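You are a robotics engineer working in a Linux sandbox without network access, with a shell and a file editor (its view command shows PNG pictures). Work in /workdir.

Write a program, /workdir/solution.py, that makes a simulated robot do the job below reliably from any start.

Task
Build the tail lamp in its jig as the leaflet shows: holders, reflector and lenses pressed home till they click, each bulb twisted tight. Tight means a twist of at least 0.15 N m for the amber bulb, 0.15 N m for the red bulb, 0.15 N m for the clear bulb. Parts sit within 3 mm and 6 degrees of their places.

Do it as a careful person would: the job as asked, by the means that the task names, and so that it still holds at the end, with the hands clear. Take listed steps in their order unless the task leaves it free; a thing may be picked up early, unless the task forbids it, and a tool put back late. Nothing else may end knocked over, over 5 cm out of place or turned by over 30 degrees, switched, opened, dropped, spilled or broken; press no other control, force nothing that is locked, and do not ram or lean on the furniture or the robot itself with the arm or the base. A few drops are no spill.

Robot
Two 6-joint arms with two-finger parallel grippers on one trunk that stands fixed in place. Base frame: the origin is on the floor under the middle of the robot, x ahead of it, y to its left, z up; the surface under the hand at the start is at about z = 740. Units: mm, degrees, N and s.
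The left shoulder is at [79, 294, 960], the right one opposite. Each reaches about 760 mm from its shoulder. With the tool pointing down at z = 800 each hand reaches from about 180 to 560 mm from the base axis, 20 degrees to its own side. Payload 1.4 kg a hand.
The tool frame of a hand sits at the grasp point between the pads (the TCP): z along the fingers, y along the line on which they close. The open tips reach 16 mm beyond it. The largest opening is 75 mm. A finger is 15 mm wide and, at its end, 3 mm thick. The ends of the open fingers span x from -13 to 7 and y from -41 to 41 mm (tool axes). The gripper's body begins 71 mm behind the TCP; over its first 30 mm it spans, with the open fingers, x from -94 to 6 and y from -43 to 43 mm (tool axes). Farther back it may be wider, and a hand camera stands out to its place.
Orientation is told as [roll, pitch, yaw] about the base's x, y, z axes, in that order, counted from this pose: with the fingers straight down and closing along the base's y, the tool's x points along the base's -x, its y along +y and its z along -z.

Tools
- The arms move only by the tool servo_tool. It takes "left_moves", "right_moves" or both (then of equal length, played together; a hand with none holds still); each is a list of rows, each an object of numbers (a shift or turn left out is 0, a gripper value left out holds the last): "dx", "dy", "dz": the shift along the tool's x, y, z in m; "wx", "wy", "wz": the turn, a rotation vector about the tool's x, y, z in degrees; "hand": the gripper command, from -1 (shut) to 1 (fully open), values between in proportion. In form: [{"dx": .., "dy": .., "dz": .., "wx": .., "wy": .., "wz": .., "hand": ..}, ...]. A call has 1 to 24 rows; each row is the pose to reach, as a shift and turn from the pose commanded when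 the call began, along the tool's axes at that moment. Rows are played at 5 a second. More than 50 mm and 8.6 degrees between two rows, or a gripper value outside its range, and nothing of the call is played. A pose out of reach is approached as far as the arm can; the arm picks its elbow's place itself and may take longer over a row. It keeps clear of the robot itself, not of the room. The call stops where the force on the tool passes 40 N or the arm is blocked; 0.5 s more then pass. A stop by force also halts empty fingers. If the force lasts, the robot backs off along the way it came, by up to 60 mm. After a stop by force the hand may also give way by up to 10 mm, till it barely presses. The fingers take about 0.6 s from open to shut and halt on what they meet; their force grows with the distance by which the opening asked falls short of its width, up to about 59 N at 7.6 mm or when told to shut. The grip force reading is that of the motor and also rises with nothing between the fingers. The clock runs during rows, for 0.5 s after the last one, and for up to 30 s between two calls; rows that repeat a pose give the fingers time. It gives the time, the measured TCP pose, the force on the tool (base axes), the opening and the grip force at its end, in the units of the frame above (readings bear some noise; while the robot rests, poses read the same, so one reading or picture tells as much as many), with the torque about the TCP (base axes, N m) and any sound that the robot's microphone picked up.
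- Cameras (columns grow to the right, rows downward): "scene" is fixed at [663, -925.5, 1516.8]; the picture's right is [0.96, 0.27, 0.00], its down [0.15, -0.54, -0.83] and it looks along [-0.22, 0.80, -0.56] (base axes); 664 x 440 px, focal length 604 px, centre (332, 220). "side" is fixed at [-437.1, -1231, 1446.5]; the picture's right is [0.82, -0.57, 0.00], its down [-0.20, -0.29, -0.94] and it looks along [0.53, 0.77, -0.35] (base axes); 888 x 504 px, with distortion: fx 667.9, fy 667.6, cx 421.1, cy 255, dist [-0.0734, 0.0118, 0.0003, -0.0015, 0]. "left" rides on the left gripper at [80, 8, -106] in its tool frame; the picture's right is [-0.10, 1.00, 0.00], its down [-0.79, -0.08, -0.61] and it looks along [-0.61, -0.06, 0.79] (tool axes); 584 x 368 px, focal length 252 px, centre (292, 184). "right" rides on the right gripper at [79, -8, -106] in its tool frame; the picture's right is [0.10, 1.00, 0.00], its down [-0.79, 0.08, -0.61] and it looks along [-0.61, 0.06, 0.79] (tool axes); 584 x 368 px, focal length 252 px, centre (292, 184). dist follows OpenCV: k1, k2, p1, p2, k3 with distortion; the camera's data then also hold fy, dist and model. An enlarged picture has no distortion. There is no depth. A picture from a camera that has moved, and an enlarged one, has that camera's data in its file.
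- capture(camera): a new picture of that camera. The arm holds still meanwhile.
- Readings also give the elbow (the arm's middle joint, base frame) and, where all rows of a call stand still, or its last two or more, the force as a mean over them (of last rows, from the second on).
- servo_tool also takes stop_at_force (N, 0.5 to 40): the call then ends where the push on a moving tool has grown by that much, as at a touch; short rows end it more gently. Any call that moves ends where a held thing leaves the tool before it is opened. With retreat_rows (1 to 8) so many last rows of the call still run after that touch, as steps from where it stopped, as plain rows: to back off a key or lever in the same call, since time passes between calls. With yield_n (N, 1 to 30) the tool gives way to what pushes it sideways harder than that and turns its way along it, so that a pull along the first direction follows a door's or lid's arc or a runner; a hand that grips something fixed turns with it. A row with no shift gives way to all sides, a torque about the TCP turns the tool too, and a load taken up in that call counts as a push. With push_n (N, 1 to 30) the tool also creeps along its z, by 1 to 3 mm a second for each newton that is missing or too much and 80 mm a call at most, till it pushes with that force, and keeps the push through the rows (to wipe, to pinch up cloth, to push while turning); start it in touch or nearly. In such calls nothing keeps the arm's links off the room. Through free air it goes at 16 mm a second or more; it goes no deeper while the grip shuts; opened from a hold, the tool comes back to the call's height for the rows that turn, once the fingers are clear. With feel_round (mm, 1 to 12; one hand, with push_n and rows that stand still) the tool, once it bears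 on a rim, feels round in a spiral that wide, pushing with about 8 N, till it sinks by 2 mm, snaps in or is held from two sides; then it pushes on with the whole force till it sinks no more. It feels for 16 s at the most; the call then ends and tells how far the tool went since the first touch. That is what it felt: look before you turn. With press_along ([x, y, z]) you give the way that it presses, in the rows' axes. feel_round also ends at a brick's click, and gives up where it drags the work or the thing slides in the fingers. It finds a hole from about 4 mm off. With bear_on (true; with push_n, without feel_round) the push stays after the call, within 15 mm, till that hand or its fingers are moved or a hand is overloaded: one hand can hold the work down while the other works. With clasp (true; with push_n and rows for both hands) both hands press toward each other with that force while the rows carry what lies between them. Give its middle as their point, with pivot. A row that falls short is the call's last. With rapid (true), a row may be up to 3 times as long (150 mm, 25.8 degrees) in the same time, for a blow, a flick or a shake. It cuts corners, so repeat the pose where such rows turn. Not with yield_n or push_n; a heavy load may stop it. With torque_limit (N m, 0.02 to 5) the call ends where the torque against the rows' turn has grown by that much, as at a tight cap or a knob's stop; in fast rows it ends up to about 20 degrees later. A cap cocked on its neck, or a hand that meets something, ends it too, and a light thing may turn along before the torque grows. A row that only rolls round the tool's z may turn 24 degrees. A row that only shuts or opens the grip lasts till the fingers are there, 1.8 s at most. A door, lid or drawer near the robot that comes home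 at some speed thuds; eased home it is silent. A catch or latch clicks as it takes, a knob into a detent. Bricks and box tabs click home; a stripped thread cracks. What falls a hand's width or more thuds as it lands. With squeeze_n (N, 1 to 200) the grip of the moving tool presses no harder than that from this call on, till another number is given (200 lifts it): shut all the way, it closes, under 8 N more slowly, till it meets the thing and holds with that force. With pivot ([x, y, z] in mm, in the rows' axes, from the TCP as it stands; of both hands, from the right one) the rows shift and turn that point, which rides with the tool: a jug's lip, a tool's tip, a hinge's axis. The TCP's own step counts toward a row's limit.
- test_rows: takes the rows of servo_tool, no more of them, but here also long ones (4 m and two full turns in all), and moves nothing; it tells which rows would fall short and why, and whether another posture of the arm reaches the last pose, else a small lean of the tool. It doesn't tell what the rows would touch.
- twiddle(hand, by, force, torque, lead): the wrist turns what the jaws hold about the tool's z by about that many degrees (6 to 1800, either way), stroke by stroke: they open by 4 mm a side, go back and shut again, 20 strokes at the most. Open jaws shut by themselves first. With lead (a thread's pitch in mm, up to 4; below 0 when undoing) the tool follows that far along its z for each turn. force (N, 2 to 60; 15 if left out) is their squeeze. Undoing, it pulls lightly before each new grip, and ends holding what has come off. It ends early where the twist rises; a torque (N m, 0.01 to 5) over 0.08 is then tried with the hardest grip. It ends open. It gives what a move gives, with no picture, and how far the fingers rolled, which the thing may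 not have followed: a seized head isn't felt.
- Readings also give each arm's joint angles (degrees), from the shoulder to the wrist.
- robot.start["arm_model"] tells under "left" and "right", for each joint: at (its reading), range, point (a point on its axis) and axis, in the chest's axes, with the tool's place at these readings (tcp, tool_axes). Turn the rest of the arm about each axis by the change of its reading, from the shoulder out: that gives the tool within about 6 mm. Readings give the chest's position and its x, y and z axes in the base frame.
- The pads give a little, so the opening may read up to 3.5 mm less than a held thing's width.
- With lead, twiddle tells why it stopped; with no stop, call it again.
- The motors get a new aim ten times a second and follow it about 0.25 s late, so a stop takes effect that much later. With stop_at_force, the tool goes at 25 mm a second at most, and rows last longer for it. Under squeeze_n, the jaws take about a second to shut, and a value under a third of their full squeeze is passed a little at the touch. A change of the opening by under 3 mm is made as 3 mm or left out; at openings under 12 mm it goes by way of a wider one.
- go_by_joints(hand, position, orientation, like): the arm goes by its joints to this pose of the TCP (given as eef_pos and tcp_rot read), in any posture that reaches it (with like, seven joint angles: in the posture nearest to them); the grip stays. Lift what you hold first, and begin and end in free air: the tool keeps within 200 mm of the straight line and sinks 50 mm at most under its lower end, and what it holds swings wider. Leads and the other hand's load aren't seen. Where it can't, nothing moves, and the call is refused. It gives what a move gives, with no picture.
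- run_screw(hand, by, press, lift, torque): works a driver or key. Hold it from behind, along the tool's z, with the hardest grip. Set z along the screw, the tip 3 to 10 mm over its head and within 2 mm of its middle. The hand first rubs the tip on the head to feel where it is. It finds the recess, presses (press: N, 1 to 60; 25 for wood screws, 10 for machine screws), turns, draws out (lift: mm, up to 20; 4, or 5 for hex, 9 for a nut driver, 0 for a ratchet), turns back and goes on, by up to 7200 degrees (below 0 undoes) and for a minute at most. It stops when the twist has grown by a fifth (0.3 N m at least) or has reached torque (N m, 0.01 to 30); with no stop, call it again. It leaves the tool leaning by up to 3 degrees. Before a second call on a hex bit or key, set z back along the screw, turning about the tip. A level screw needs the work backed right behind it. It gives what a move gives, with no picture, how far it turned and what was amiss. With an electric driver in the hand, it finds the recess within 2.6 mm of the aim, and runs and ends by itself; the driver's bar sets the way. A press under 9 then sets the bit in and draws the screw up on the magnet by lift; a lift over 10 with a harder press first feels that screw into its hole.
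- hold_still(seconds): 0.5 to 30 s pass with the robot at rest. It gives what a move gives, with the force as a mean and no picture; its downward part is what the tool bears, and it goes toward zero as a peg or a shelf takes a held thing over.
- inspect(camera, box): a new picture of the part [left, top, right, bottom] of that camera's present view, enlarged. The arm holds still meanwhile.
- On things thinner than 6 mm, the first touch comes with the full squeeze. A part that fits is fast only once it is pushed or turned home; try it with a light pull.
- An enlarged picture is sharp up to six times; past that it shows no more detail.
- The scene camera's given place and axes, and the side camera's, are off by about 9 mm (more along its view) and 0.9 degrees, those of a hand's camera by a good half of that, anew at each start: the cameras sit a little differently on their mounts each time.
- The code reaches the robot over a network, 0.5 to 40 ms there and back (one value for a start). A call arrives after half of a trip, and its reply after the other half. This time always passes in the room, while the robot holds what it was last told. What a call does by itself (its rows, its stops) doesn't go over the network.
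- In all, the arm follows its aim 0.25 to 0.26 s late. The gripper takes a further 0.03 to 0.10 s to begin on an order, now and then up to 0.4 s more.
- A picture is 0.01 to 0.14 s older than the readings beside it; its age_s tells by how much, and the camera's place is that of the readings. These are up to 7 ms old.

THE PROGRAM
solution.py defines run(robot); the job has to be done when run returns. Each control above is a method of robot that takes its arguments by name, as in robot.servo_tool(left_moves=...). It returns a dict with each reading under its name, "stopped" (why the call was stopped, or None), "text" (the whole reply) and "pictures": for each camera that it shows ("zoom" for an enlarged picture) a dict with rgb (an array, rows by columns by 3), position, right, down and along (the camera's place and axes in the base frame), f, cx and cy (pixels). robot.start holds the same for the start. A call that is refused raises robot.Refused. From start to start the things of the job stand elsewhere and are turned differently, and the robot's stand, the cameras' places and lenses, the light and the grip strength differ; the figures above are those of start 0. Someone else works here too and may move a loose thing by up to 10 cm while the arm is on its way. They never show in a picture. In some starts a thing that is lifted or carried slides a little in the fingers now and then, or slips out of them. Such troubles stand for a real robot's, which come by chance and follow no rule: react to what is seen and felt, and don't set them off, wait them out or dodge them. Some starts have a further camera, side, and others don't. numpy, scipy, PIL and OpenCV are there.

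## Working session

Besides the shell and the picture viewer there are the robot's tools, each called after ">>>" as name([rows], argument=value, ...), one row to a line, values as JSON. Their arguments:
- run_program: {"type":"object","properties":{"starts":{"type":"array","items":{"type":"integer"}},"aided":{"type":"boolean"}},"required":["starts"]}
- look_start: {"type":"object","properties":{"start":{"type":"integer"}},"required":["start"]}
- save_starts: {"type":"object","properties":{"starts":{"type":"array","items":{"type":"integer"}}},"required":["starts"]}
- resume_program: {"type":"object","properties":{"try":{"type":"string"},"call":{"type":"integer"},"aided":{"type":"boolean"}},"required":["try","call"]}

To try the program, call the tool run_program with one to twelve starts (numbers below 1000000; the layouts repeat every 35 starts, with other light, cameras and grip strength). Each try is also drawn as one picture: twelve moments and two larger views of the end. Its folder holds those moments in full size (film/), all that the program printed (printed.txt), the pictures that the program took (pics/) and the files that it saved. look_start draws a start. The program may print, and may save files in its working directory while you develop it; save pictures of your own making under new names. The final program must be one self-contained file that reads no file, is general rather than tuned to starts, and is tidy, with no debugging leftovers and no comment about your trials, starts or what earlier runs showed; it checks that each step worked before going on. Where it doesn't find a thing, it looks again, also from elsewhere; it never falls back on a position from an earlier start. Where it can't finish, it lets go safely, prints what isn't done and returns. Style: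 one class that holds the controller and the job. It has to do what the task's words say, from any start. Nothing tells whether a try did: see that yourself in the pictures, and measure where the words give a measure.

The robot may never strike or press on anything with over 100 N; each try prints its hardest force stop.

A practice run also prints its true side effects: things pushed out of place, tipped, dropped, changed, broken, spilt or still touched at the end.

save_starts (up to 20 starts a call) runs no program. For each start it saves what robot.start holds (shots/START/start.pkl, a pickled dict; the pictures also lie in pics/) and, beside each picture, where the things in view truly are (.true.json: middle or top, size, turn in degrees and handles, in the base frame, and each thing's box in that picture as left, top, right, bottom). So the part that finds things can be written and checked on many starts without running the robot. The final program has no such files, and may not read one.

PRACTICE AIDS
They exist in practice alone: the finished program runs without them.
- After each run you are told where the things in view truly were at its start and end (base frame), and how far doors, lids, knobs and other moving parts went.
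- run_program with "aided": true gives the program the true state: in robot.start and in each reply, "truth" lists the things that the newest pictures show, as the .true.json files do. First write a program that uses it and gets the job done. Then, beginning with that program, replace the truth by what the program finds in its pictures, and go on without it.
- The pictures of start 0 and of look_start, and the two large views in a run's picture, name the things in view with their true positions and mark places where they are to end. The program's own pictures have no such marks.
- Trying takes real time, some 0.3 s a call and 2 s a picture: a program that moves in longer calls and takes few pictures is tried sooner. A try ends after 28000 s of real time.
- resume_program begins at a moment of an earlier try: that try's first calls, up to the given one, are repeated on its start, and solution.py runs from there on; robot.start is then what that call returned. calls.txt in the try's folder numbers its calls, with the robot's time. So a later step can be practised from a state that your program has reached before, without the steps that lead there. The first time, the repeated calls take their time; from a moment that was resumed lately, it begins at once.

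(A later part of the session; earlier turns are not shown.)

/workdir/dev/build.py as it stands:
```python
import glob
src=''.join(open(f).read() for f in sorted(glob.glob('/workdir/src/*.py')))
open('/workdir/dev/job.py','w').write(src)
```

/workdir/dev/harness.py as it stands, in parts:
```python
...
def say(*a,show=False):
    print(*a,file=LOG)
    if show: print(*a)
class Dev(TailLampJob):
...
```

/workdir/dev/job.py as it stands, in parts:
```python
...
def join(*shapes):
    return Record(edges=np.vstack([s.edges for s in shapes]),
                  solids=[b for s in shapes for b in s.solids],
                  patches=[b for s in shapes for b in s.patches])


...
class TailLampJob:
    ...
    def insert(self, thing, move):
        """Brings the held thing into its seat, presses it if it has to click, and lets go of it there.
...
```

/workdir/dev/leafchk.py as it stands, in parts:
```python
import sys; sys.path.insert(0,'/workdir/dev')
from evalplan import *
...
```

```bash
cd /workdir; cat src/40_room.py src/50_survey.py
```

```text
    # ------------------------------------------------------------ keeping clear

    def relief(self, *but, floor=0):
        """Height maps of the bench and all that stands on it, by how many mm they are widened."""
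        heights = np.full(MAP_CELLS, BENCH_Z + floor, np.float32)
        heights[:int((self.chest[0] + SLAB_FRONT - 8) / CELL)] = self.chest[2] + SLAB_TOP - 8
        for thing in self.known(*but):
            for body in thing.shape.solids:
                corners = apply(thing.T, body.corners)
                i, j = np.nonzero(chart(corners))
                top = corners[:, 2].max()
                if thing.kind == "leaflet":
                    depth = apply(inv(thing.T), np.c_[(np.c_[i, j] + .5) * CELL + MAP_CORNER, i * 0 + BENCH_Z])[:, 1]
                    top = BENCH_Z + (top - BENCH_Z) * ramp(depth, -8, body.corners[:, 1].max() - 8)
                heights[i, j] = np.maximum(heights[i, j], top)
        if self.jig.T is not None:
            heights[:, int((self.jig.T[1, 3] - BENCH_X[0] - MAP_CORNER[1]) / CELL):] = 2000
        return {by: cv2.dilate(heights, cv2.getStructuringElement(cv2.MORPH_ELLIPSE, (by + 1, by + 1)))
                for by in (0, 2, 4, 8, 16)}

    @staticmethod
    def above(heights, points):
        """The least height of each set of points over a height map."""
        return (points[..., 2] - under(heights, points)).min(-1)

    def body_room(self, hand, T, width, relief):
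        """How far the gripper's body and the wrist stay above the things and off the other arm."""
        points = hand_points(width)
        P = self.bulk(hand, T, points[points[:, 2] < -30])
        parked = np.maximum(np.maximum(SIDE[hand] * P[..., 1] + 230, P[..., 0] - 400), 940 - P[..., 2]).min(-1)
        return np.minimum(self.above(relief[16], P), parked)

    def path_room(self, hand, T, relief):
        """How far the hand and what it holds stay above the things at the tool poses T."""
        room = np.minimum(self.body_room(hand, T, self.width(hand), relief) - 8,
                          self.above(relief[8], apply(T, hand_points(self.width(hand)))))
        thing = self.held[hand]
        if thing:
            room = np.minimum(room, self.above(relief[8], apply(T @ thing.grip, thing.shape.edges[::7, :3])))
        return room

    def ways(self, hand, goal, floor):
        """Paths to a tool pose: first the clear ones, from the lowest up, then the less clear ones."""
        start, relief, others = self.aim(hand), self.relief(floor=floor), []
        needed = min(5, self.margin(hand, np.array([start, goal])).min() - .5)
        rooms = np.insert(np.minimum(self.path_room(hand, np.array([start, goal]), relief) - 1, 14), 1, 14)
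        for pull in (0, 60, -50, 130):
            for level in (0, 80, 95, 110, 130, 170, 230):
                ends = []
                for T in (start, goal):
                    inward = unit(np.r_[self.shoulder[hand][:2] - T[:2, 3], 0])
                    lifted = shift(*pull * inward[:2], max(BENCH_Z + level - T[2, 3], abs(pull) / 3)) @ T
                    ends += [lifted if self.margin(hand, lifted) > needed or not pull else shift(z=lifted[2, 3] - T[2, 3]) @ T]
                legs = [[start, ends[0]], [ends[0], *self.joint_path(hand, *ends)], subdivide(ends[1], [ends[1], goal], 22, 7)]
                merit = 0
                for leg, room in zip(legs, rooms):
                    fine = np.array(subdivide(leg[0], leg, 12, 4))
                    merit += min(self.path_room(hand, fine, relief).min() - room, 0) + 5 * min(self.margin(hand, fine).min() - needed, 0)
                path = [B for leg in legs for A, B in zip(leg, leg[1:]) if norm(between(A, B)) > .05] or [goal]
                if merit == 0:
                    yield path
                else:
                    others.append((merit - len(others) / 10, path))
        yield from (path for _, path in sorted(others, key=lambda way: -way[0])[:5])

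    def travel(self, hand, goal, opening=None, rest=1):
        """Brings the tool to a pose, with the other arm parked.  Tells whether it got there.

        Where the robot can follow none of the paths, it goes half way and tries anew from there."""
        other, opening = "right" if hand == "left" else "left", None if self.held[hand] else opening
        if norm(self.aim(other)[:3, 3] - self.parking(other)[:3, 3]) > 60 and norm(between(goal, self.parking(hand))) > 1:
            self.travel(other, self.parking(other), rest=0)
        for floor in (LENS_TOP - 10, LENS_TOP + 25, LENS_TOP + 25):
            whole, again = tee(islice(self.ways(hand, goal, floor), 8))
            halves = (path[:len(path) // 2] for path in again if len(path) > 5)
            path = next((path for path in chain(whole, halves) if self.in_reach(hand, path)), None)
            if not path:
                break
            arrives = norm(between(path[-1], goal)) < 1
            if self.play(hand, path, opening, rest if arrives else 2):
                self.failed.append(goal)
            elif arrives:
                return True
            else:
                self.take_stock(hand)
            if self.held[hand] and not self.still_holds(hand):
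                return False
        self.failed += [goal] * 3
        return False

    def parking(self, hand):
        return pose(self.shoulder[hand] + (205, 30 * SIDE[hand], 35), about(1, -9) @ DOWN)

    def look(self, hand, point, distance, points=None, yaw=None, pitch=0, roll=0, opening=None):
        """Looks at a point from as near the wished side as can be reached."""
        radial = np.degrees(np.arctan2(*(point - self.shoulder[hand])[1::-1]))
        yaw = radial if yaw is None else yaw
        options = [(abs(dy) / 30 + abs(dp) / 15 + dd / 40 + abs(roll - r) / 15,
                    self.viewpoint(hand, point, distance + dd, yaw + dy, pitch + dp, r))
                   for dy in range(-90, 91, 15) for dp in range(-45, 31, 15) for dd in (0, 35, 80, 140, 220)
                   for r in {roll, 0}]
        T = np.array([T for _, T in options])
        margin = self.margin(hand, T)
        cost = (np.array([c for c, _ in options]) + 2 * np.maximum(6 - margin, 0) + 20 * ramp(margin, 3, 0)
                + np.maximum(22 - self.path_room(hand, T, self.relief(floor=LENS_TOP - 10)), 0))
        any(self.travel(hand, T[k], opening, 2) for k in cost.argsort()[:12:4])
        return self.picture(hand, points)

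    # ------------------------------------------------------------ the survey

    def jig_sightings(self, hand):
        return sum(s.of_jig and s.hand == hand for s in self.sightings)

    def note_jig(self, view, T, reach):
        """Fits the jig near a pose and takes that into the calibration, unless the view has given a better fit."""
        fit = fit_edges(view, self.jig.shape, T, self.spread(self.jig, T, 10, 10, 4, 4), reach, view.mask)
        if fit and fit.found > max(view.found, .55) and fit.count > 100:
            if self.jig.T is None:
                self.jig.T = fit.T
            self.note(view, fit, (.4, .4, .4, .15, .15, .15), True)

    def sight_jig(self, views):
        """Looks for the jig in the best of these views."""
        fit = self.find(self.jig, views, slack=6, tries=3)
        if fit and fit.quality > .3:
            self.note_jig(fit.view, fit.T, 5)

    def overlook(self, hand):
        """Views from high above that cover an arm's side of the bench, each time from other places."""
        s, views, aside = SIDE[hand], [], (0, 1, -1)[self.rounds[hand] % 3]
        self.rounds[hand] += 1
        for x, y, yaw, pitch in ((270, 330, 0, 0), (430, 330, 0, -2), (405, 80, -15, -8), (280, 40, -15, 0)):
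            axes = about(2, s * (yaw - 15 * aside)) @ about(1, pitch) @ DOWN
            self.travel(hand, pose((x, s * (y + 40 * aside), 960), axes), 0, 2)
            views.append(self.picture(hand))
        return views

    def get_bearings(self, hand):
        """Calibrates an arm and gives its views of the bench."""
        s, views = SIDE[hand], self.overlook(hand)
        self.balance(views[1])
        self.sight_jig(views)
        if self.jig.T is None:
            return views
        for view in views:
            self.place_view(view)
        if self.things["leaflet"].T is None:
            self.find_leaflet(views)
        for distance, yaw, pitch, roll in ((330, 0, 15, 0), (290, 45, 10, 0), (250, 10, -15, 20),
                                           (240, -10, 20, -20), (290, -50, 0, 0), (210, -10, 0, 0)):
            view = self.look(hand, self.jig.T[:3, 3], distance, None, s * yaw, pitch, s * roll)
            self.sight_jig([view])
            views.append(view)
        for view in 2 * views[::-1]:
            self.place_view(view)
            off = self.lamp_shift(view)
            if off is not None:
                self.note_jig(view, off @ self.jig.T, 3)
        return views

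    def survey(self):
        """Calibrates both arms and finds all things.  Tells whether it found the jig."""
        views = []
        for hand in SIDE:
            self.sight_fingers(self.make_view(hand, self.robot.start["pictures"][hand], self.width(hand)))
        for hand in 3 * list(SIDE):
            if self.jig_sightings(hand) < 4:
                views += self.get_bearings(hand)
        if self.jig.T is None:
            return False
        for view in views:
            self.place_view(view)
        self.find_leaflet(views)
        for thing in self.things.values():
            if thing.kind not in ("jig", "leaflet"):
                self.accept(thing, self.find(thing, views, slack=2), .1)
        return True

    @staticmethod
    def accept(thing, fit, least):
        """Takes a fit as a thing's pose if it is good enough.

        Turns that don't show are left out, and a thing that all but rests is taken to rest."""
        if not fit or fit.quality < least:
            return False
        axes = fit.T[:3, :3]
        if not thing.symmetry:
            x, y, z = axes[:, 2]
            axes = about(2, np.degrees(np.arctan2(y, x))) @ about(1, angle_between((x, y, z), (0, 0, 1)))
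        up = max((rest[2, :3] for rest in thing.rests), key=lambda up: up @ axes[2])
        thing.leans = angle_between(up, axes[2]) > (3 if thing.grasps else 15)
        level = step(np.r_[0, 0, 0, np.degrees(np.cross(up, axes[2])) * (not thing.leans)])
        thing.T, thing.quality = pose(apply(fit.T, thing.middle), axes) @ level @ shift(*-thing.middle), fit.quality
        if not thing.grasps:
            thing.T[2, 3] = BENCH_Z
        return True

    def surroundings(self, thing, by):
        return middle_of(thing) + (thing.radius + by) * np.vstack([np.eye(3)[:2], -np.eye(3)[:2], (0, 0, .4), (0, 0, -.4)])

    def examine(self, thing, view):
        """The best fit of a thing near its last place, resting or leaning."""
        fit = self.find(thing, [view], thing.T, tries=3)
        if fit and fit.quality < .6:
            leaning = self.find(thing, [view], fit.T, slack=8, tries=2)
            if leaning and leaning.quality > 1.15 * fit.quality:
                fit = leaning
        return self.which_way_up(thing, view, fit) if fit and thing.kind == "lens" else fit

    def which_way_up(self, lens, view, fit):
        """A lens is all but a cube: only its rings tell its top.  Without them, the fit of one that fell is poor."""
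        middle = shift(*lens.middle)
        lies = fit.T @ middle @ pose(axes=Rotation.create_group("O").as_matrix()) @ inv(middle)
        lies = [T for T in lies if any(rest[2, :3] @ T[2, :3] > .7 for rest in lens.all_rests)]
        strength, T = max(((ring_strength(view, T), T) for T in lies), key=lambda entry: entry[0])
        if strength > .3 and T[:3, 2] @ fit.T[:3, 2] < .5:
            lens.rests = lens.all_rests
            return self.find(lens, [view], T, slack=3, tries=0)
        if strength <= .3 and lens.rests is lens.all_rests:
            fit.quality = min(fit.quality, .3)
        return fit

    def locate(self, thing):
        """Finds a thing and its neighbours in a close look; searches the bench if it has gone.

        A poor fit will do at last, but never on the lamp, where the hand could take something else for it."""
        for attempt in range(6):
            if attempt > 2:
                thing.rests = thing.all_rests
            if thing.T is None and not self.search(thing):
                return False
            hand, spot = self.plan(thing).hand, middle_of(thing)
            radial = np.degrees(np.arctan2(*(spot - self.shoulder[hand])[1::-1]))
            view = self.look(hand, spot, max(185, 2.1 * thing.radius), self.surroundings(thing, 45),
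                             radial + (0, 0, 45, -45, 80, -80)[attempt], 10, opening=FULL_OPEN)
            fit = self.examine(thing, view)
            on_lamp = fit and self.support(thing, apply(fit.T, thing.middle)) > BENCH_Z + BOARD_TOP + 5
            if self.accept(thing, fit, .45 if on_lamp else .35 if attempt < 3 else .2):
                if norm(middle_of(thing) - spot) < 35:
                    for other in self.loose():
                        if other is not thing and other.T is not None and norm(middle_of(other) - spot) < 75:
                            self.accept(other, self.find(other, [view], other.T, tries=2), .4)
                    return True
            elif not self.accept(thing, self.find(thing, [self.picture(hand)], thing.T, slack=2), .15) or attempt == 3:
                thing.T = None if attempt % 2 else thing.T
        return False

    def search(self, thing):
        """Looks over the whole bench for a thing."""
        views = []
        for hand in SIDE:
            views += self.overlook(hand)
            if self.accept(thing, self.find(thing, views, slack=2), .4):
                return True
        return self.accept(thing, self.find(thing, views, slack=4, tries=10), .1)
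```

>>> run_program(starts=[2100,2101,2102,2103,2104,2105,2106,2107], aided=true)

```text
start 2100: the program ran to its end; ended at 799 s after 611 calls; force stops 0; side effects: none; picture: runs/054_start2100/film.png
truly, at the start (base frame, mm): tail lamp housing middle [278.0, 122.0, 752.0], turned 90.0 degrees; green bulb holder middle [217.0, 132.0, 755.0], turned 96.0 degrees; blue bulb holder middle [359.0, 9.0, 756.0], turned 94.0 degrees; yellow bulb holder middle [436.0, 128.0, 763.0], turned -170.0 degrees; amber bulb middle [259.0, -201.0, 751.0], turned 123.0 degrees; red bulb middle [419.0, 75.0, 759.0], turned 36.0 degrees; clear bulb middle [482.0, -177.0, 761.0], turned -83.0 degrees; red reflector middle [598.0, -161.0, 747.0], turned -116.0 degrees; amber lens middle [361.0, 349.0, 768.0], turned -20.0 degrees; red lens middle [552.0, 135.0, 768.0], turned 80.0 degrees; clear lens middle [543.0, 332.0, 768.0], turned -153.0 degrees; orange lead middle [277.0, -455.0, 743.0]; white lead middle [365.0, -455.0, 743.0]; orange plug middle [298.0, -553.0, 747.0], turned 180.0 degrees; orange plug middle [256.0, -553.0, 747.0], turned -180.0 degrees; white plug middle [344.0, -553.0, 747.0], turned -180.0 degrees
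truly, at the end (base frame, mm): tail lamp housing middle [450.0, 100.0, 760.0], turned -90.0 degrees; green bulb holder middle [450.0, 186.0, 769.0], turned 32.0 degrees; blue bulb holder middle [450.0, 124.0, 769.0], turned -151.0 degrees; yellow bulb holder middle [450.0, 62.0, 769.0], turned -98.0 degrees; amber bulb middle [450.0, 185.0, 793.0], turned 4.0 degrees; red bulb middle [450.0, 124.0, 792.0], turned 127.0 degrees; clear bulb middle [450.0, 62.0, 792.0], turned 61.0 degrees; red reflector middle [450.0, 6.0, 773.0], turned -89.0 degrees; amber lens middle [450.0, 186.0, 795.0], turned -90.0 degrees; red lens middle [450.0, 124.0, 795.0], turned 1.0 degrees; clear lens middle [450.0, 62.0, 795.0], turned 90.0 degrees; orange lead middle [277.0, -455.0, 743.0]; white lead middle [365.0, -455.0, 743.0]; bulb board middle [405.0, -224.0, 751.0], turned -89.0 degrees; orange plug middle [256.0, -553.0, 747.0], turned -180.0 degrees; orange plug middle [298.0, -553.0, 747.0], turned 180.0 degrees
The tail lamp is built.

start 2101: the program ran to its end; ended at 622 s after 480 calls; force stops 0; side effects: none; picture: runs/054_start2101/film.png
truly, at the start (base frame, mm): tail lamp housing middle [373.0, 141.0, 752.0], turned 81.0 degrees; green bulb holder middle [454.0, 161.0, 763.0], turned 179.0 degrees; blue bulb holder middle [292.0, -100.0, 755.0], turned 160.0 degrees; yellow bulb holder middle [648.0, -55.0, 755.0], turned 31.0 degrees; amber bulb middle [397.0, -42.0, 751.0], turned -63.0 degrees; red bulb middle [287.0, -131.0, 751.0], turned 66.0 degrees; clear bulb middle [425.0, -306.0, 751.0], turned -60.0 degrees; red reflector middle [632.0, -127.0, 747.0], turned -31.0 degrees; amber lens middle [430.0, 318.0, 768.0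], turned -122.0 degrees; red lens middle [586.0, 309.0, 768.0], turned -130.0 degrees; clear lens middle [325.0, 354.0, 768.0], turned 108.0 degrees; orange lead middle [327.0, -455.0, 743.0]; orange plug middle [306.0, -553.0, 747.0], turned -180.0 degrees; white lead middle [416.0, -455.0, 743.0]; orange plug middle [348.0, -553.0, 747.0], turned -180.0 degrees; white plug middle [394.0, -553.0, 747.0], turned -180.0 degrees
truly, at the end (base frame, mm): tail lamp housing middle [499.0, 100.0, 760.0], turned -90.0 degrees; green bulb holder middle [499.0, 186.0, 769.0], turned -161.0 degrees; blue bulb holder middle [499.0, 124.0, 769.0], turned 152.0 degrees; yellow bulb holder middle [499.0, 62.0, 769.0], turned -25.0 degrees; amber bulb middle [499.0, 186.0, 792.0], turned 110.0 degrees; red bulb middle [499.0, 123.0, 792.0], turned 105.0 degrees; clear bulb middle [499.0, 62.0, 792.0], turned -178.0 degrees; red reflector middle [499.0, 6.0, 773.0], turned -90.0 degrees; amber lens middle [499.0, 186.0, 795.0], turned -180.0 degrees; red lens middle [499.0, 124.0, 795.0], turned -180.0 degrees; clear lens middle [499.0, 62.0, 795.0], turned 0.0 degrees; orange lead middle [327.0, -455.0, 743.0]; white lead middle [416.0, -455.0, 743.0]; orange plug middle [306.0, -553.0, 747.0], turned -180.0 degrees; orange plug middle [348.0, -553.0, 747.0], turned -180.0 degrees; bulb board middle [449.0, -175.0, 751.0], turned -90.0 degrees
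The tail lamp is built.

start 2102: the program ran to its end; ended at 707 s after 510 calls; force stops 0; side effects: none; picture: runs/054_start2102/film.png
truly, at the start (base frame, mm): tail lamp housing middle [282.0, 54.0, 752.0], turned 77.0 degrees; green bulb holder middle [327.0, -329.0, 765.0], turned -34.0 degrees; blue bulb holder middle [548.0, -127.0, 755.0], turned -16.0 degrees; yellow bulb holder middle [395.0, -89.0, 763.0], turned -98.0 degrees; amber bulb middle [543.0, -209.0, 751.0], turned -165.0 degrees; red bulb middle [553.0, -24.0, 751.0], turned -26.0 degrees; clear bulb middle [270.0, -160.0, 751.0], turned -63.0 degrees; red reflector middle [256.0, -266.0, 747.0], turned 133.0 degrees; amber lens middle [427.0, 314.0, 768.0], turned 69.0 degrees; red lens middle [514.0, 220.0, 768.0], turned 116.0 degrees; clear lens middle [358.0, 229.0, 768.0], turned -171.0 degrees; orange lead middle [277.0, -555.0, 743.0]; white lead middle [365.0, -555.0, 743.0]; bulb board middle [416.0, -322.0, 751.0], turned -91.0 degrees; orange plug middle [256.0, -653.0, 747.0], turned -180.0 degrees; orange plug middle [298.0, -653.0, 747.0], turned 180.0 degrees
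truly, at the end (base frame, mm): tail lamp housing middle [449.0, 0.0, 760.0], turned -90.0 degrees; green bulb holder middle [449.0, 86.0, 769.0], turned -32.0 degrees; blue bulb holder middle [449.0, 24.0, 769.0], turned 162.0 degrees; yellow bulb holder middle [449.0, -38.0, 769.0], turned 40.0 degrees; amber bulb middle [449.0, 86.0, 792.0], turned 116.0 degrees; red bulb middle [449.0, 23.0, 793.0], turned 107.0 degrees; clear bulb middle [449.0, -38.0, 792.0], turned 85.0 degrees; red reflector middle [450.0, -94.0, 773.0], turned -90.0 degrees; amber lens middle [449.0, 86.0, 795.0], turned 0.0 degrees; red lens middle [449.0, 24.0, 795.0], turned 91.0 degrees; clear lens middle [449.0, -38.0, 795.0], turned 90.0 degrees; bulb board middle [416.0, -322.0, 751.0], turned -91.0 degrees; orange lead middle [277.0, -555.0, 743.0]; white lead middle [365.0, -555.0, 743.0]; green lead middle [453.0, -555.0, 743.0]; orange plug middle [256.0, -653.0, 747.0], turned -180.0 degrees
The tail lamp is built.

start 2103: the program ran to its end; ended at 862 s after 606 calls; force stops 0; side effects: none; picture: runs/054_start2103/film.png
truly, at the start (base frame, mm): tail lamp housing middle [339.0, 69.0, 752.0], turned 99.0 degrees; green bulb holder middle [273.0, -183.0, 755.0], turned 47.0 degrees; blue bulb holder middle [486.0, -95.0, 763.0], turned -174.0 degrees; yellow bulb holder middle [307.0, -372.0, 755.0], turned -9.0 degrees; amber bulb middle [619.0, -267.0, 751.0], turned -56.0 degrees; red bulb middle [631.0, -166.0, 751.0], turned 61.0 degrees; clear bulb middle [472.0, -195.0, 751.0], turned -104.0 degrees; red reflector middle [343.0, -143.0, 747.0], turned -104.0 degrees; amber lens middle [606.0, 172.0, 768.0], turned 12.0 degrees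; red lens middle [702.0, 230.0, 768.0], turned 128.0 degrees; clear lens middle [412.0, 293.0, 768.0], turned 43.0 degrees; bulb board middle [447.0, -313.0, 751.0], turned -78.0 degrees
truly, at the end (base frame, mm): tail lamp housing middle [500.0, -1.0, 760.0], turned -90.0 degrees; green bulb holder middle [500.0, 85.0, 769.0], turned -33.0 degrees; blue bulb holder middle [500.0, 23.0, 769.0], turned -44.0 degrees; yellow bulb holder middle [500.0, -39.0, 769.0], turned -153.0 degrees; amber bulb middle [500.0, 85.0, 792.0], turned 110.0 degrees; red bulb middle [500.0, 23.0, 792.0], turned 26.0 degrees; clear bulb middle [500.0, -39.0, 792.0], turned 37.0 degrees; red reflector middle [500.0, -95.0, 773.0], turned -90.0 degrees; amber lens middle [500.0, 85.0, 795.0], turned 0.0 degrees; red lens middle [500.0, 23.0, 795.0], turned 0.0 degrees; clear lens middle [500.0, -39.0, 795.0], turned 0.0 degrees; bulb board middle [447.0, -313.0, 751.0], turned -78.0 degrees; orange lead middle [327.0, -555.0, 743.0]; white lead middle [415.0, -555.0, 743.0]; orange plug middle [306.0, -653.0, 747.0], turned -180.0 degrees; green lead middle [503.0, -555.0, 743.0]
The tail lamp is built.

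start 2104: the program ran to its end; ended at 794 s after 578 calls; force stops 0; side effects: none; picture: runs/054_start2104/film.png
truly, at the start (base frame, mm): tail lamp housing middle [365.0, 0.0, 752.0], turned -96.0 degrees; green bulb holder middle [611.0, -220.0, 755.0], turned -156.0 degrees; blue bulb holder middle [383.0, -366.0, 765.0], turned -93.0 degrees; yellow bulb holder middle [590.0, -350.0, 756.0], turned 171.0 degrees; amber bulb middle [501.0, -24.0, 759.0], turned -162.0 degrees; red bulb middle [447.0, -248.0, 751.0], turned -161.0 degrees; clear bulb middle [379.0, -461.0, 751.0], turned -66.0 degrees; red reflector middle [385.0, -220.0, 747.0], turned -135.0 degrees; amber lens middle [617.0, -87.0, 768.0], turned -34.0 degrees; red lens middle [605.0, 171.0, 768.0], turned 108.0 degrees; clear lens middle [615.0, 78.0, 768.0], turned -88.0 degrees; bulb board middle [465.0, -341.0, 751.0], turned -84.0 degrees; orange lead middle [327.0, -605.0, 743.0]; white lead middle [415.0, -605.0, 743.0]; green lead middle [503.0, -605.0, 743.0]
truly, at the end (base frame, mm): tail lamp housing middle [500.0, -50.0, 760.0], turned -90.0 degrees; green bulb holder middle [499.0, 35.0, 770.0], turned -152.0 degrees; blue bulb holder middle [500.0, -26.0, 769.0], turned -96.0 degrees; yellow bulb holder middle [500.0, -88.0, 769.0], turned -82.0 degrees; amber bulb middle [499.0, 35.0, 793.0], turned 3.0 degrees; red bulb middle [500.0, -26.0, 792.0], turned 83.0 degrees; clear bulb middle [500.0, -88.0, 792.0], turned 175.0 degrees; red reflector middle [500.0, -144.0, 773.0], turned 90.0 degrees; amber lens middle [500.0, 36.0, 795.0], turned -90.0 degrees; red lens middle [500.0, -26.0, 795.0], turned 0.0 degrees; clear lens middle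 [500.0, -88.0, 795.0], turned 0.0 degrees; bulb board middle [465.0, -341.0, 751.0], turned -84.0 degrees; orange lead middle [327.0, -605.0, 743.0]; white lead middle [415.0, -605.0, 743.0]; green lead middle [503.0, -605.0, 743.0]
The tail lamp is built.

start 2105: the program ran to its end; ended at 671 s after 522 calls; force stops 0; side effects: none; picture: runs/054_start2105/film.png
truly, at the start (base frame, mm): tail lamp housing middle [314.0, 63.0, 752.0], turned -87.0 degrees; green bulb holder middle [592.0, -225.0, 755.0], turned 106.0 degrees; blue bulb holder middle [255.0, -108.0, 755.0], turned -152.0 degrees; yellow bulb holder middle [603.0, 6.0, 755.0], turned -58.0 degrees; amber bulb middle [433.0, 128.0, 759.0], turned 50.0 degrees; red bulb middle [226.0, 57.0, 751.0], turned 92.0 degrees; clear bulb middle [369.0, -335.0, 751.0], turned -164.0 degrees; red reflector middle [595.0, -57.0, 747.0], turned 2.0 degrees; amber lens middle [479.0, 263.0, 768.0], turned 53.0 degrees; red lens middle [581.0, 146.0, 768.0], turned 147.0 degrees; clear lens middle [313.0, 236.0, 768.0], turned -64.0 degrees; orange lead middle [277.0, -505.0, 743.0]; white lead middle [365.0, -505.0, 743.0]; orange plug middle [256.0, -603.0, 747.0], turned -180.0 degrees; orange plug middle [298.0, -603.0, 747.0], turned 180.0 degrees; white plug middle [344.0, -603.0, 747.0], turned -180.0 degrees
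truly, at the end (base frame, mm): tail lamp housing middle [449.0, 50.0, 760.0], turned -90.0 degrees; green bulb holder middle [449.0, 136.0, 769.0], turned 112.0 degrees; blue bulb holder middle [449.0, 74.0, 769.0], turned -117.0 degrees; yellow bulb holder middle [449.0, 12.0, 769.0], turned -113.0 degrees; amber bulb middle [449.0, 136.0, 792.0], turned 106.0 degrees; red bulb middle [449.0, 74.0, 792.0], turned 78.0 degrees; clear bulb middle [449.0, 12.0, 792.0], turned 67.0 degrees; red reflector middle [450.0, -44.0, 773.0], turned 90.0 degrees; amber lens middle [449.0, 136.0, 795.0], turned -90.0 degrees; red lens middle [449.0, 74.0, 795.0], turned 90.0 degrees; clear lens middle [449.0, 12.0, 795.0], turned -89.0 degrees; bulb board middle [352.0, -245.0, 751.0], turned -109.0 degrees; orange lead middle [277.0, -505.0, 743.0]; white lead middle [365.0, -505.0, 743.0]; green lead middle [453.0, -505.0, 743.0]; orange plug middle [256.0, -603.0, 747.0], turned -180.0 degrees
The tail lamp is built.

start 2106: the program ran to its end; ended at 695 s after 518 calls; force stops 0; side effects: none; picture: runs/054_start2106/film.png
truly, at the start (base frame, mm): tail lamp housing middle [330.0, 51.0, 752.0], turned -89.0 degrees; green bulb holder middle [398.0, -140.0, 755.0], turned -158.0 degrees; blue bulb holder middle [316.0, -395.0, 755.0], turned 147.0 degrees; yellow bulb holder middle [555.0, -402.0, 755.0], turned -57.0 degrees; amber bulb middle [426.0, -165.0, 751.0], turned 5.0 degrees; red bulb middle [556.0, -191.0, 751.0], turned 142.0 degrees; clear bulb middle [498.0, -58.0, 759.0], turned 25.0 degrees; red reflector middle [395.0, -437.0, 747.0], turned -168.0 degrees; amber lens middle [568.0, 204.0, 768.0], turned 108.0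 degrees; red lens middle [385.0, 381.0, 768.0], turned -75.0 degrees; clear lens middle [397.0, 245.0, 768.0], turned 29.0 degrees; bulb board middle [449.0, -275.0, 751.0], turned -90.0 degrees; orange lead middle [327.0, -555.0, 743.0]; white lead middle [415.0, -555.0, 743.0]; tail lamp leaflet middle [745.0, -51.0, 873.0], turned -85.0 degrees; green lead middle [503.0, -555.0, 743.0]
truly, at the end (base frame, mm): tail lamp housing middle [500.0, 0.0, 760.0], turned -90.0 degrees; green bulb holder middle [499.0, 86.0, 769.0], turned 179.0 degrees; blue bulb holder middle [500.0, 24.0, 769.0], turned 64.0 degrees; yellow bulb holder middle [500.0, -38.0, 769.0], turned 143.0 degrees; amber bulb middle [499.0, 86.0, 792.0], turned -82.0 degrees; red bulb middle [500.0, 24.0, 792.0], turned -104.0 degrees; clear bulb middle [500.0, -38.0, 792.0], turned -12.0 degrees; red reflector middle [500.0, -94.0, 773.0], turned -90.0 degrees; amber lens middle [499.0, 86.0, 795.0], turned 90.0 degrees; red lens middle [500.0, 24.0, 795.0], turned -180.0 degrees; clear lens middle [500.0, -38.0, 795.0], turned -90.0 degrees; bulb board middle [449.0, -275.0, 751.0], turned -90.0 degrees; orange lead middle [327.0, -555.0, 743.0]; white lead middle [415.0, -555.0, 743.0]; orange plug middle [306.0, -653.0, 747.0], turned -180.0 degrees; green lead middle [503.0, -555.0, 743.0]
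The tail lamp is built.

start 2107: the program ran to its end; ended at 708 s after 538 calls; force stops 0; side effects: none; picture: runs/054_start2107/film.png
truly, at the start (base frame, mm): tail lamp housing middle [324.0, 76.0, 752.0], turned -81.0 degrees; green bulb holder middle [505.0, -62.0, 763.0], turned -93.0 degrees; blue bulb holder middle [608.0, -83.0, 755.0], turned 143.0 degrees; yellow bulb holder middle [415.0, 35.0, 755.0], turned -38.0 degrees; amber bulb middle [288.0, -302.0, 751.0], turned 175.0 degrees; red bulb middle [308.0, -408.0, 751.0], turned -19.0 degrees; clear bulb middle [361.0, -153.0, 751.0], turned 138.0 degrees; red reflector middle [602.0, -202.0, 747.0], turned 29.0 degrees; amber lens middle [605.0, 95.0, 768.0], turned -90.0 degrees; red lens middle [567.0, 228.0, 768.0], turned -155.0 degrees; clear lens middle [416.0, 258.0, 768.0], turned -29.0 degrees; bulb board middle [459.0, -285.0, 751.0], turned -93.0 degrees
truly, at the end (base frame, mm): tail lamp housing middle [499.0, 0.0, 760.0], turned -90.0 degrees; green bulb holder middle [499.0, 86.0, 769.0], turned -156.0 degrees; blue bulb holder middle [499.0, 24.0, 769.0], turned 87.0 degrees; yellow bulb holder middle [499.0, -38.0, 770.0], turned 114.0 degrees; amber bulb middle [499.0, 86.0, 792.0], turned 65.0 degrees; red bulb middle [499.0, 24.0, 792.0], turned 77.0 degrees; clear bulb middle [500.0, -40.0, 793.0], turned 83.0 degrees; red reflector middle [498.0, -94.0, 773.0], turned 90.0 degrees; amber lens middle [499.0, 86.0, 795.0], turned 180.0 degrees; red lens middle [499.0, 24.0, 795.0], turned 90.0 degrees; clear lens middle [499.0, -38.0, 795.0], turned -91.0 degrees; bulb board middle [459.0, -285.0, 751.0], turned -93.0 degrees; orange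 lead middle [327.0, -555.0, 743.0]; white lead middle [416.0, -555.0, 743.0]; orange plug middle [306.0, -653.0, 747.0], turned -180.0 degrees; green lead middle [504.0, -555.0, 743.0]
The tail lamp is built.
```

```bash
cd /workdir; dev/sm.sh 054; sed -n 80,140p dev/harness.py; ls runs/054_start2107; ls runs/054_start2107/st | tail -3
```

```text
== 054_start2100 The tail lamp is built.
pick green holder! #141; caught ! #284; insert amber bulb! #286; install amber bulb! #286; caught ! #320; insert amber bulb! #322; install amber bulb! #322; insert reflector x3; insert red lens x3 
== 054_start2101 The tail lamp is built.
SLID housing [-0.8  0.5 -6.8  0.2 -0.   0.2] #100; insert clear lens x4 
== 054_start2102 The tail lamp is built.
plan amber bulb right lean-90 cost39.5 
== 054_start2103 The tail lamp is built.
plan red bulb right lean-126 cost48.9; insert red lens x4; insert red lens! #508; install red lens! #508; insert red lens x4; insert clear lens x3 
== 054_start2104 The tail lamp is built.
insert yellow holder x3; caught ! #313; insert red bulb! #315; install red bulb! #315; insert reflector x3 
== 054_start2105 The tail lamp is built.
SLID amber bulb [ -1.4  -0.1  -0.5  -4.9  -1.  -11. ] #83; insert housing x3; sight_seated housing! #117; sight_seated housing! #120; sight_seated housing! #123; check_housing ! #123; install housing! #123; insert yellow holder x3 
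== 054_start2106 The tail lamp is built.
pick blue holder! #155; insert clear lens x3 
== 054_start2107 The tail lamp is built.
caught ! #328; insert clear bulb! #330; install clear bulb! #330; insert reflector x6 
            start=st
            def __getattr__(_,n): return getattr(real,n)
        s.robot=R()
    def install(s,thing):
        os.makedirs('st',exist_ok=True); s.save(f'st/{s.ncall}.pkl'); return super().install(thing)
def traced(name):
    f=getattr(Dev,name)
    def g(s,*a,**k):
        lab=next((x.name for x in a if hasattr(x,'name')),''); r=f(s,*a,**k)
        v=r if isinstance(r,(bool,np.bool_,type(None))) else between(r.off@s.seat(a[1]),r.T) if name=='sight_seated' else (r.hand,r.grasp.lean,r.stroke,round(r.cost,1)) if name=='overhead' else 'ok'
        say(f'= {name} {lab} -> {v} #{s.ncall} t{s.reading["clock"]:.0f}'); return r
    setattr(Dev,name,g)
for n in 'survey pick set_down insert sight_seated check_housing reseat left_standing tighten install clear_jig locate search overhead push_home secure caught draw_near'.split(): traced(n)
def dots(view,items):
    im=view.rgb[...,::-1].copy()
    for sh,T,hits in items:
        for p,h in zip(pixels(view,T,sh.edges).round().astype(int),hits):
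            if 0<=p[1]<im.shape[0] and 0<=p[0]<im.shape[1]: im[p[1],p[0]]=(0,255,0) if h else (255,0,255)
    return im
def resumed(robot,path):
    d=pickle.load(open(path,'rb')); j=Dev(Fake(d['start'])); j.robot=robot; j.restore(path); return j
calls.txt
cases
film
film.png
log.txt
ov
pics
printed.txt
solution.py
st
473.pkl
502.pkl
64.pkl
```

```bash
cd /workdir; cat > dev/full.py <<'EOF'
import sys
sys.path.insert(0,'/workdir/dev')
from harness import *
def run(robot):
    Dev(robot).run()
    r=robot.capture(camera='scene')
    say('END',' '.join(f"{t['name'].replace(' bulb holder','H').replace(' ','')}:{t.get('tilt')}" for t in r.get('truth') or [] if any(k in t['name'] for k in ('holder','lens','reflector','housing')) or t['name'].endswith('bulb')))
EOF
cat > solution.py <<'EOF'
def run(robot):
    r=robot.capture(camera='scene')
    for t in r['truth']:
        if 'lead' not in t['name'] and 'plug' not in t['name']: print({k:v for k,v in t.items() if k!='box'})
EOF
tail -2 runs/054_start2107/calls.txt | cut -c1-200; grep -n "clear bulb\|yellow holder" runs/054_start2107/log.txt | cut -c1-190 | tail -32
```

```text
537 706.8 s test_rows
538 707.7 s servo_tool
413:= pick clear bulb -> True #316 t423
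416: refit clear bulb q0.45 found0.80 col0.57 n147 d[-0.5  0.  -2.2] rot[-1.4 -0.5  0.2] #320 true[502.0, -36.0, 840.0] tilt2 mine[501.7 -37.  837.3]
418: lineup clear bulb est[ 1.9  0.8 43.4] tilt2 err[-1.  -1.2 -1.9] ttilt2 #320
421: refit clear bulb q0.44 found0.77 col0.58 n150 d[-0.9 -0.1 -2.3] rot[-1.1 -0.5  0.1] #323 true[499.0, -36.0, 813.0] tilt0 mine[498.6 -37.4 810.7]
423: lineup clear bulb est[-1.3  1.2 16.9] tilt0 err[-1.2 -0.8 -1.3] ttilt0 #323
427: lower left15.6 clear bulb
434:= insert clear bulb -> False #330 t442
435:= install clear bulb -> False #330 t442
436: plan clear bulb right lean-60 cost9.5 final=False skew0 to[354.2   8.2 760.5]
439: refit clear bulb q0.83 found0.88 col0.94 n151 d[ 1.2 -1.7 -1. ] rot[-1.4  0.1  0.4] #334 true[364.0, 0.0, 809.0] tilt85 mine[363.8  -1.9 808.5]
442: lower left2.1 clear bulb
445:= set_down clear bulb -> None #338 t457
451:= left_standing clear bulb -> False #341 t461
452: plan clear bulb right lean-54 cost4.1 final=True skew0 to[492.7 -35.5 808.8]
454: accept clear bulb True q0.89 at[365.6   4.5 748. ] tilt82 err[ 0.6  2.5 -3. ] ttilt81 #344
455:= locate clear bulb -> True #344 t464
456: plan clear bulb right lean-54 cost4.1 final=True skew0 to[492.7 -35.5 808.8]
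458: refit clear bulb q0.81 found0.87 col0.93 n165 d[-2.9 -3.3  0.3] rot[-3.   0.2  0.4] #347 true[365.0, 2.0, 751.0] tilt81 mine[362.7   1.2 748.4]
464:= pick clear bulb -> True #351 t474
467: refit clear bulb q0.27 found0.49 col0.54 n131 d[0.5 0.7 1. ] rot[-0.3  0.3 -0.1] #355 true[497.0, -35.0, 836.0] tilt3 mine[500.5 -36.3 835.7]
469: refit clear bulb q0.31 found0.64 col0.48 n132 d[-1.8  1.1 -1.2] rot[ 0.3 -1.2 -0.1] #357 true[496.0, -36.0, 867.0] tilt3 mine[497.9 -36.8 865.6]
470: refit clear bulb q0.29 found0.60 col0.48 n131 d[ 3.3 -0.8 -0.8] rot[ 0.7  1.  -0.1] #357 true[496.0, -36.0, 867.0] tilt3 mine[496.1 -36.4 865.9]
473: lineup clear bulb est[-1.7  2.7 42.5] tilt1 err[ 0.4 -0.3  0.3] ttilt3 #358
476: refit clear bulb q0.39 found0.77 col0.50 n134 d[ 0.1  0.7 -1.5] rot[ 0.2 -1.3 -0.2] #361 true[500.0, -37.0, 813.0] tilt3 mine[502.4 -38.7 809.5]
478: lineup clear bulb est[ 1.2  0.4 16.7] tilt2 err[ 1.3 -0.6 -1.5] ttilt3 #361
481: lower left4.4 clear bulb
485:= insert clear bulb -> True #366 t495
486:= overhead clear bulb -> ('right', -18, 120, np.float64(3.2)) #366 t495
490: refit clear bulb q0.50 found0.67 col0.75 n117 d[3.1 0.2 1.7] rot[-3.6 -2.5 -0.1] #370 true[502.0, -36.0, 795.0] tilt5 mine[503.1 -39.3 795.7]
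491:= sight_seated clear bulb -> [ 0.8  1.7  1.8 -3.6 -2.5  0.1] #370 t502
512:= tighten clear bulb -> True #389 t526
518:= install clear bulb -> True #392 t528
```

>>> resume_program(try="054_start2107", call=538, aided=true)

```text
start 2107: the program ran to its end; ended at 708 s after 1 calls; force stops 0; side effects: none; picture: runs/055_start2107/film.png
truly, at the start (base frame, mm): tail lamp housing middle [324.0, 76.0, 752.0], turned -81.0 degrees; green bulb holder middle [505.0, -62.0, 763.0], turned -93.0 degrees; blue bulb holder middle [608.0, -83.0, 755.0], turned 143.0 degrees; yellow bulb holder middle [415.0, 35.0, 755.0], turned -38.0 degrees; amber bulb middle [288.0, -302.0, 751.0], turned 175.0 degrees; red bulb middle [308.0, -408.0, 751.0], turned -19.0 degrees; clear bulb middle [361.0, -153.0, 751.0], turned 138.0 degrees; red reflector middle [602.0, -202.0, 747.0], turned 29.0 degrees; amber lens middle [605.0, 95.0, 768.0], turned -90.0 degrees; red lens middle [567.0, 228.0, 768.0], turned -155.0 degrees; clear lens middle [416.0, 258.0, 768.0], turned -29.0 degrees; bulb board middle [459.0, -285.0, 751.0], turned -93.0 degrees
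truly, at the end (base frame, mm): tail lamp housing middle [499.0, 0.0, 760.0], turned -90.0 degrees; green bulb holder middle [499.0, 86.0, 769.0], turned -156.0 degrees; blue bulb holder middle [499.0, 24.0, 769.0], turned 87.0 degrees; yellow bulb holder middle [499.0, -38.0, 770.0], turned 114.0 degrees; amber bulb middle [499.0, 86.0, 792.0], turned 65.0 degrees; red bulb middle [499.0, 24.0, 792.0], turned 77.0 degrees; clear bulb middle [500.0, -40.0, 793.0], turned 83.0 degrees; red reflector middle [498.0, -94.0, 773.0], turned 90.0 degrees; amber lens middle [499.0, 86.0, 795.0], turned 180.0 degrees; red lens middle [499.0, 24.0, 795.0], turned 90.0 degrees; clear lens middle [499.0, -38.0, 795.0], turned -91.0 degrees; bulb board middle [459.0, -285.0, 751.0], turned -93.0 degrees; orange lead middle [327.0, -555.0, 743.0]; white lead middle [416.0, -555.0, 743.0]; orange plug middle [306.0, -653.0, 747.0], turned -180.0 degrees; green lead middle [504.0, -555.0, 743.0]
{'name': 'tail lamp housing', 'centre': [499.0, 0.0, 760.0], 'size': [236.0, 58.0, 24.0], 'yaw': -90.0, 'tilt': 0, 'foot_top_z': [748.0, 772.0]}
{'name': 'green bulb holder', 'centre': [499.0, 86.0, 769.0], 'size': [32.0, 32.0, 30.0], 'yaw': -156.0, 'tilt': 0, 'foot_top_z': [754.0, 784.0]}
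{'name': 'blue bulb holder', 'centre': [499.0, 24.0, 769.0], 'size': [32.0, 32.0, 30.0], 'yaw': 87.0, 'tilt': 0, 'foot_top_z': [754.0, 784.0]}
{'name': 'yellow bulb holder', 'centre': [499.0, -38.0, 770.0], 'size': [32.0, 32.0, 30.0], 'yaw': 114.0, 'tilt': 3, 'foot_top_z': [754.0, 786.0]}
{'name': 'amber bulb', 'centre': [499.0, 86.0, 792.0], 'size': [26.0, 26.0, 47.0], 'yaw': 65.0, 'tilt': 0, 'foot_top_z': [769.0, 816.0]}
{'name': 'red bulb', 'centre': [499.0, 24.0, 792.0], 'size': [26.0, 26.0, 47.0], 'yaw': 77.0, 'tilt': 0, 'foot_top_z': [769.0, 816.0]}
{'name': 'clear bulb', 'centre': [500.0, -40.0, 793.0], 'size': [26.0, 26.0, 47.0], 'yaw': 83.0, 'tilt': 3, 'foot_top_z': [768.0, 818.0]}
{'name': 'red reflector', 'centre': [498.0, -94.0, 773.0], 'size': [30.0, 46.0, 14.0], 'yaw': 90.0, 'tilt': 0, 'foot_top_z': [766.0, 780.0]}
{'name': 'amber lens', 'centre': [499.0, 86.0, 795.0], 'size': [56.0, 56.0, 57.0], 'yaw': 180.0, 'tilt': 0, 'foot_top_z': [766.0, 823.0]}
{'name': 'red lens', 'centre': [499.0, 24.0, 795.0], 'size': [56.0, 56.0, 57.0], 'yaw': 90.0, 'tilt': 0, 'foot_top_z': [766.0, 823.0]}
{'name': 'clear lens', 'centre': [499.0, -38.0, 795.0], 'size': [56.0, 56.0, 57.0], 'yaw': -91.0, 'tilt': 0, 'foot_top_z': [766.0, 823.0]}
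{'name': 'bulb board', 'centre': [459.0, -285.0, 751.0], 'size': [130.0, 190.0, 22.0], 'yaw': -93.0, 'tilt': 0, 'foot_top_z': [740.0, 762.0]}
```

```bash
cd /workdir; cat dev/full.py; python3 dev/build.py; cp dev/full.py solution.py; ls runs | tail -3; sed -n 486,518p runs/054_start2107/log.txt | cut -c1-170
```

```text
import sys
sys.path.insert(0,'/workdir/dev')
from harness import *
def run(robot):
    Dev(robot).run()
    r=robot.capture(camera='scene')
    say('END',' '.join(f"{t['name'].replace(' bulb holder','H').replace(' ','')}:{t.get('tilt')}" for t in r.get('truth') or [] if any(k in t['name'] for k in ('holder','lens','reflector','housing')) or t['name'].endswith('bulb')))
054_start2106
054_start2107
055_start2107
= overhead clear bulb -> ('right', -18, 120, np.float64(3.2)) #366 t495
  #368 t501 r24  at[500.8 -41.  869.9] F[-1.6  0.1 -0.4] M-0.03 w54.7 g0 
  #369 t502 r3  at[497.8 -41.4 847.9] F[ 3.6  2.5 -0.3] M-0.01 w54.7 g0 
 refit jig q0.68 found0.78 col0.86 n652 d[ 0.5 -0.6  0.5] rot[ 0.3  1.9 -0.2] #370 
 refit clear bulb q0.50 found0.67 col0.75 n117 d[3.1 0.2 1.7] rot[-3.6 -2.5 -0.1] #370 true[502.0, -36.0, 795.0] tilt5 mine[503.1 -39.3 795.7]
= sight_seated clear bulb -> [ 0.8  1.7  1.8 -3.6 -2.5  0.1] #370 t502
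  #371 t503 r2 stop12 at[506.  -40.8 848.5] F[-3.4 -2.1 -0.2] M0.0 w35.8 g0 
  #372 t504 r2 stop12 at[502.4 -44.  840.5] F[4.  1.9 0. ] M-0.02 w35.8 g0 
  #373 t505 r2 stop12 at[506.1 -43.1 847.2] F[-2.2 -1.2 -0.4] M0.02 w35.8 g0 
  #374 t506 r2 stop12 at[501.6 -44.2 841. ] F[2.3 2.  0.8] M0.01 w35.8 g0 
  #375 t508 r7 stop10 at[504.9 -42.8 814.6] F[-0.9 -1.5  0.5] M-0.03 w35.8 g0 
 lower left1.3 None
  #376 t509 r1 sque50.0 at[504.9 -42.7 814.5] F[-3.2 -0.8  0.8] M-0.01 w23.5 g55 
  #377 t510 r2  at[504.4 -43.8 812.9] F[ 1.4  1.1 11.9] M-0.04 w23.5 g55 
  #378 t511 r2  at[504.  -44.  810.7] F[-1.8 -0.1 17.6] M-0.03 w23.5 g55 
  #379 t516 r23 torq0.18 at[497.5 -43.2 812.1] F[1.5 2.3 7.5] M-0.1 w23.5 g55 stopped in row 20 (right hand): the torque grew by the amount asked; the commanded pose is n
  #380 t517 r2  at[495.8 -43.8 808. ] F[-1.7  0.7 24.1] M-0.16 w23.5 g56 
  #381 t518 r2  at[495.5 -44.  807.6] F[-2.3  1.1 22.7] M-0.07 w23.5 g55 
  #382 t519 r2  at[495.  -44.3 807.3] F[-1.1  2.  23.7] M0.07 w23.5 g55 
  #383 t520 r2  at[495.9 -43.7 808.1] F[-1.6  0.4 22.6] M0.19 w23.5 g55 
  #384 t521 r2  at[495.8 -43.7 808.1] F[-2.1  0.4 23.2] M0.22 w23.5 g55 
  #385 t522 r2  at[495.  -43.5 807.6] F[-2.6  0.2 22.6] M0.28 w23.5 g55 
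  #386 t523 r2  at[496.9 -43.  811.5] F[-3.  -0.9  7.8] M0.17 w23.5 g55 
  #387 t524 r2  at[496.6 -42.8 814. ] F[ 1.   1.8 -1.4] M0.13 w23.5 g55 
  #388 t525 r1 sque200 at[496.2 -42.7 813.4] F[ 1.5  2.  -0.2] M0.03 w35.6 g0 
  #389 t526 r2  at[497.9 -41.4 854.4] F[-0.5  0.3 -0.9] M0.04 w35.6 g0 
= tighten clear bulb -> True #389 t526
  #391 t528 r8  at[466.8 -18.5 853.8] F[3.8 1.7 0. ] M-0.03 w75.0 g0 
 refit jig q0.35 found0.98 col0.35 n450 d[-1.   2.   0.1] rot[-0.3  0.9  0.3] #392 
 refit housing q0.63 found0.73 col0.87 n712 d[ 0.1 -0.6  0.6] rot[ 0.2  0.  -0.3] #392 true[499.0, 0.0, 760.0] tilt0 mine[498.4   1.8 760.2]
= sight_seated housing -> [ 0.6  0.1  0.7  0.2  0.  -0.3] #392 t528
= check_housing  -> True #392 t528
= install clear bulb -> True #392 t528
```

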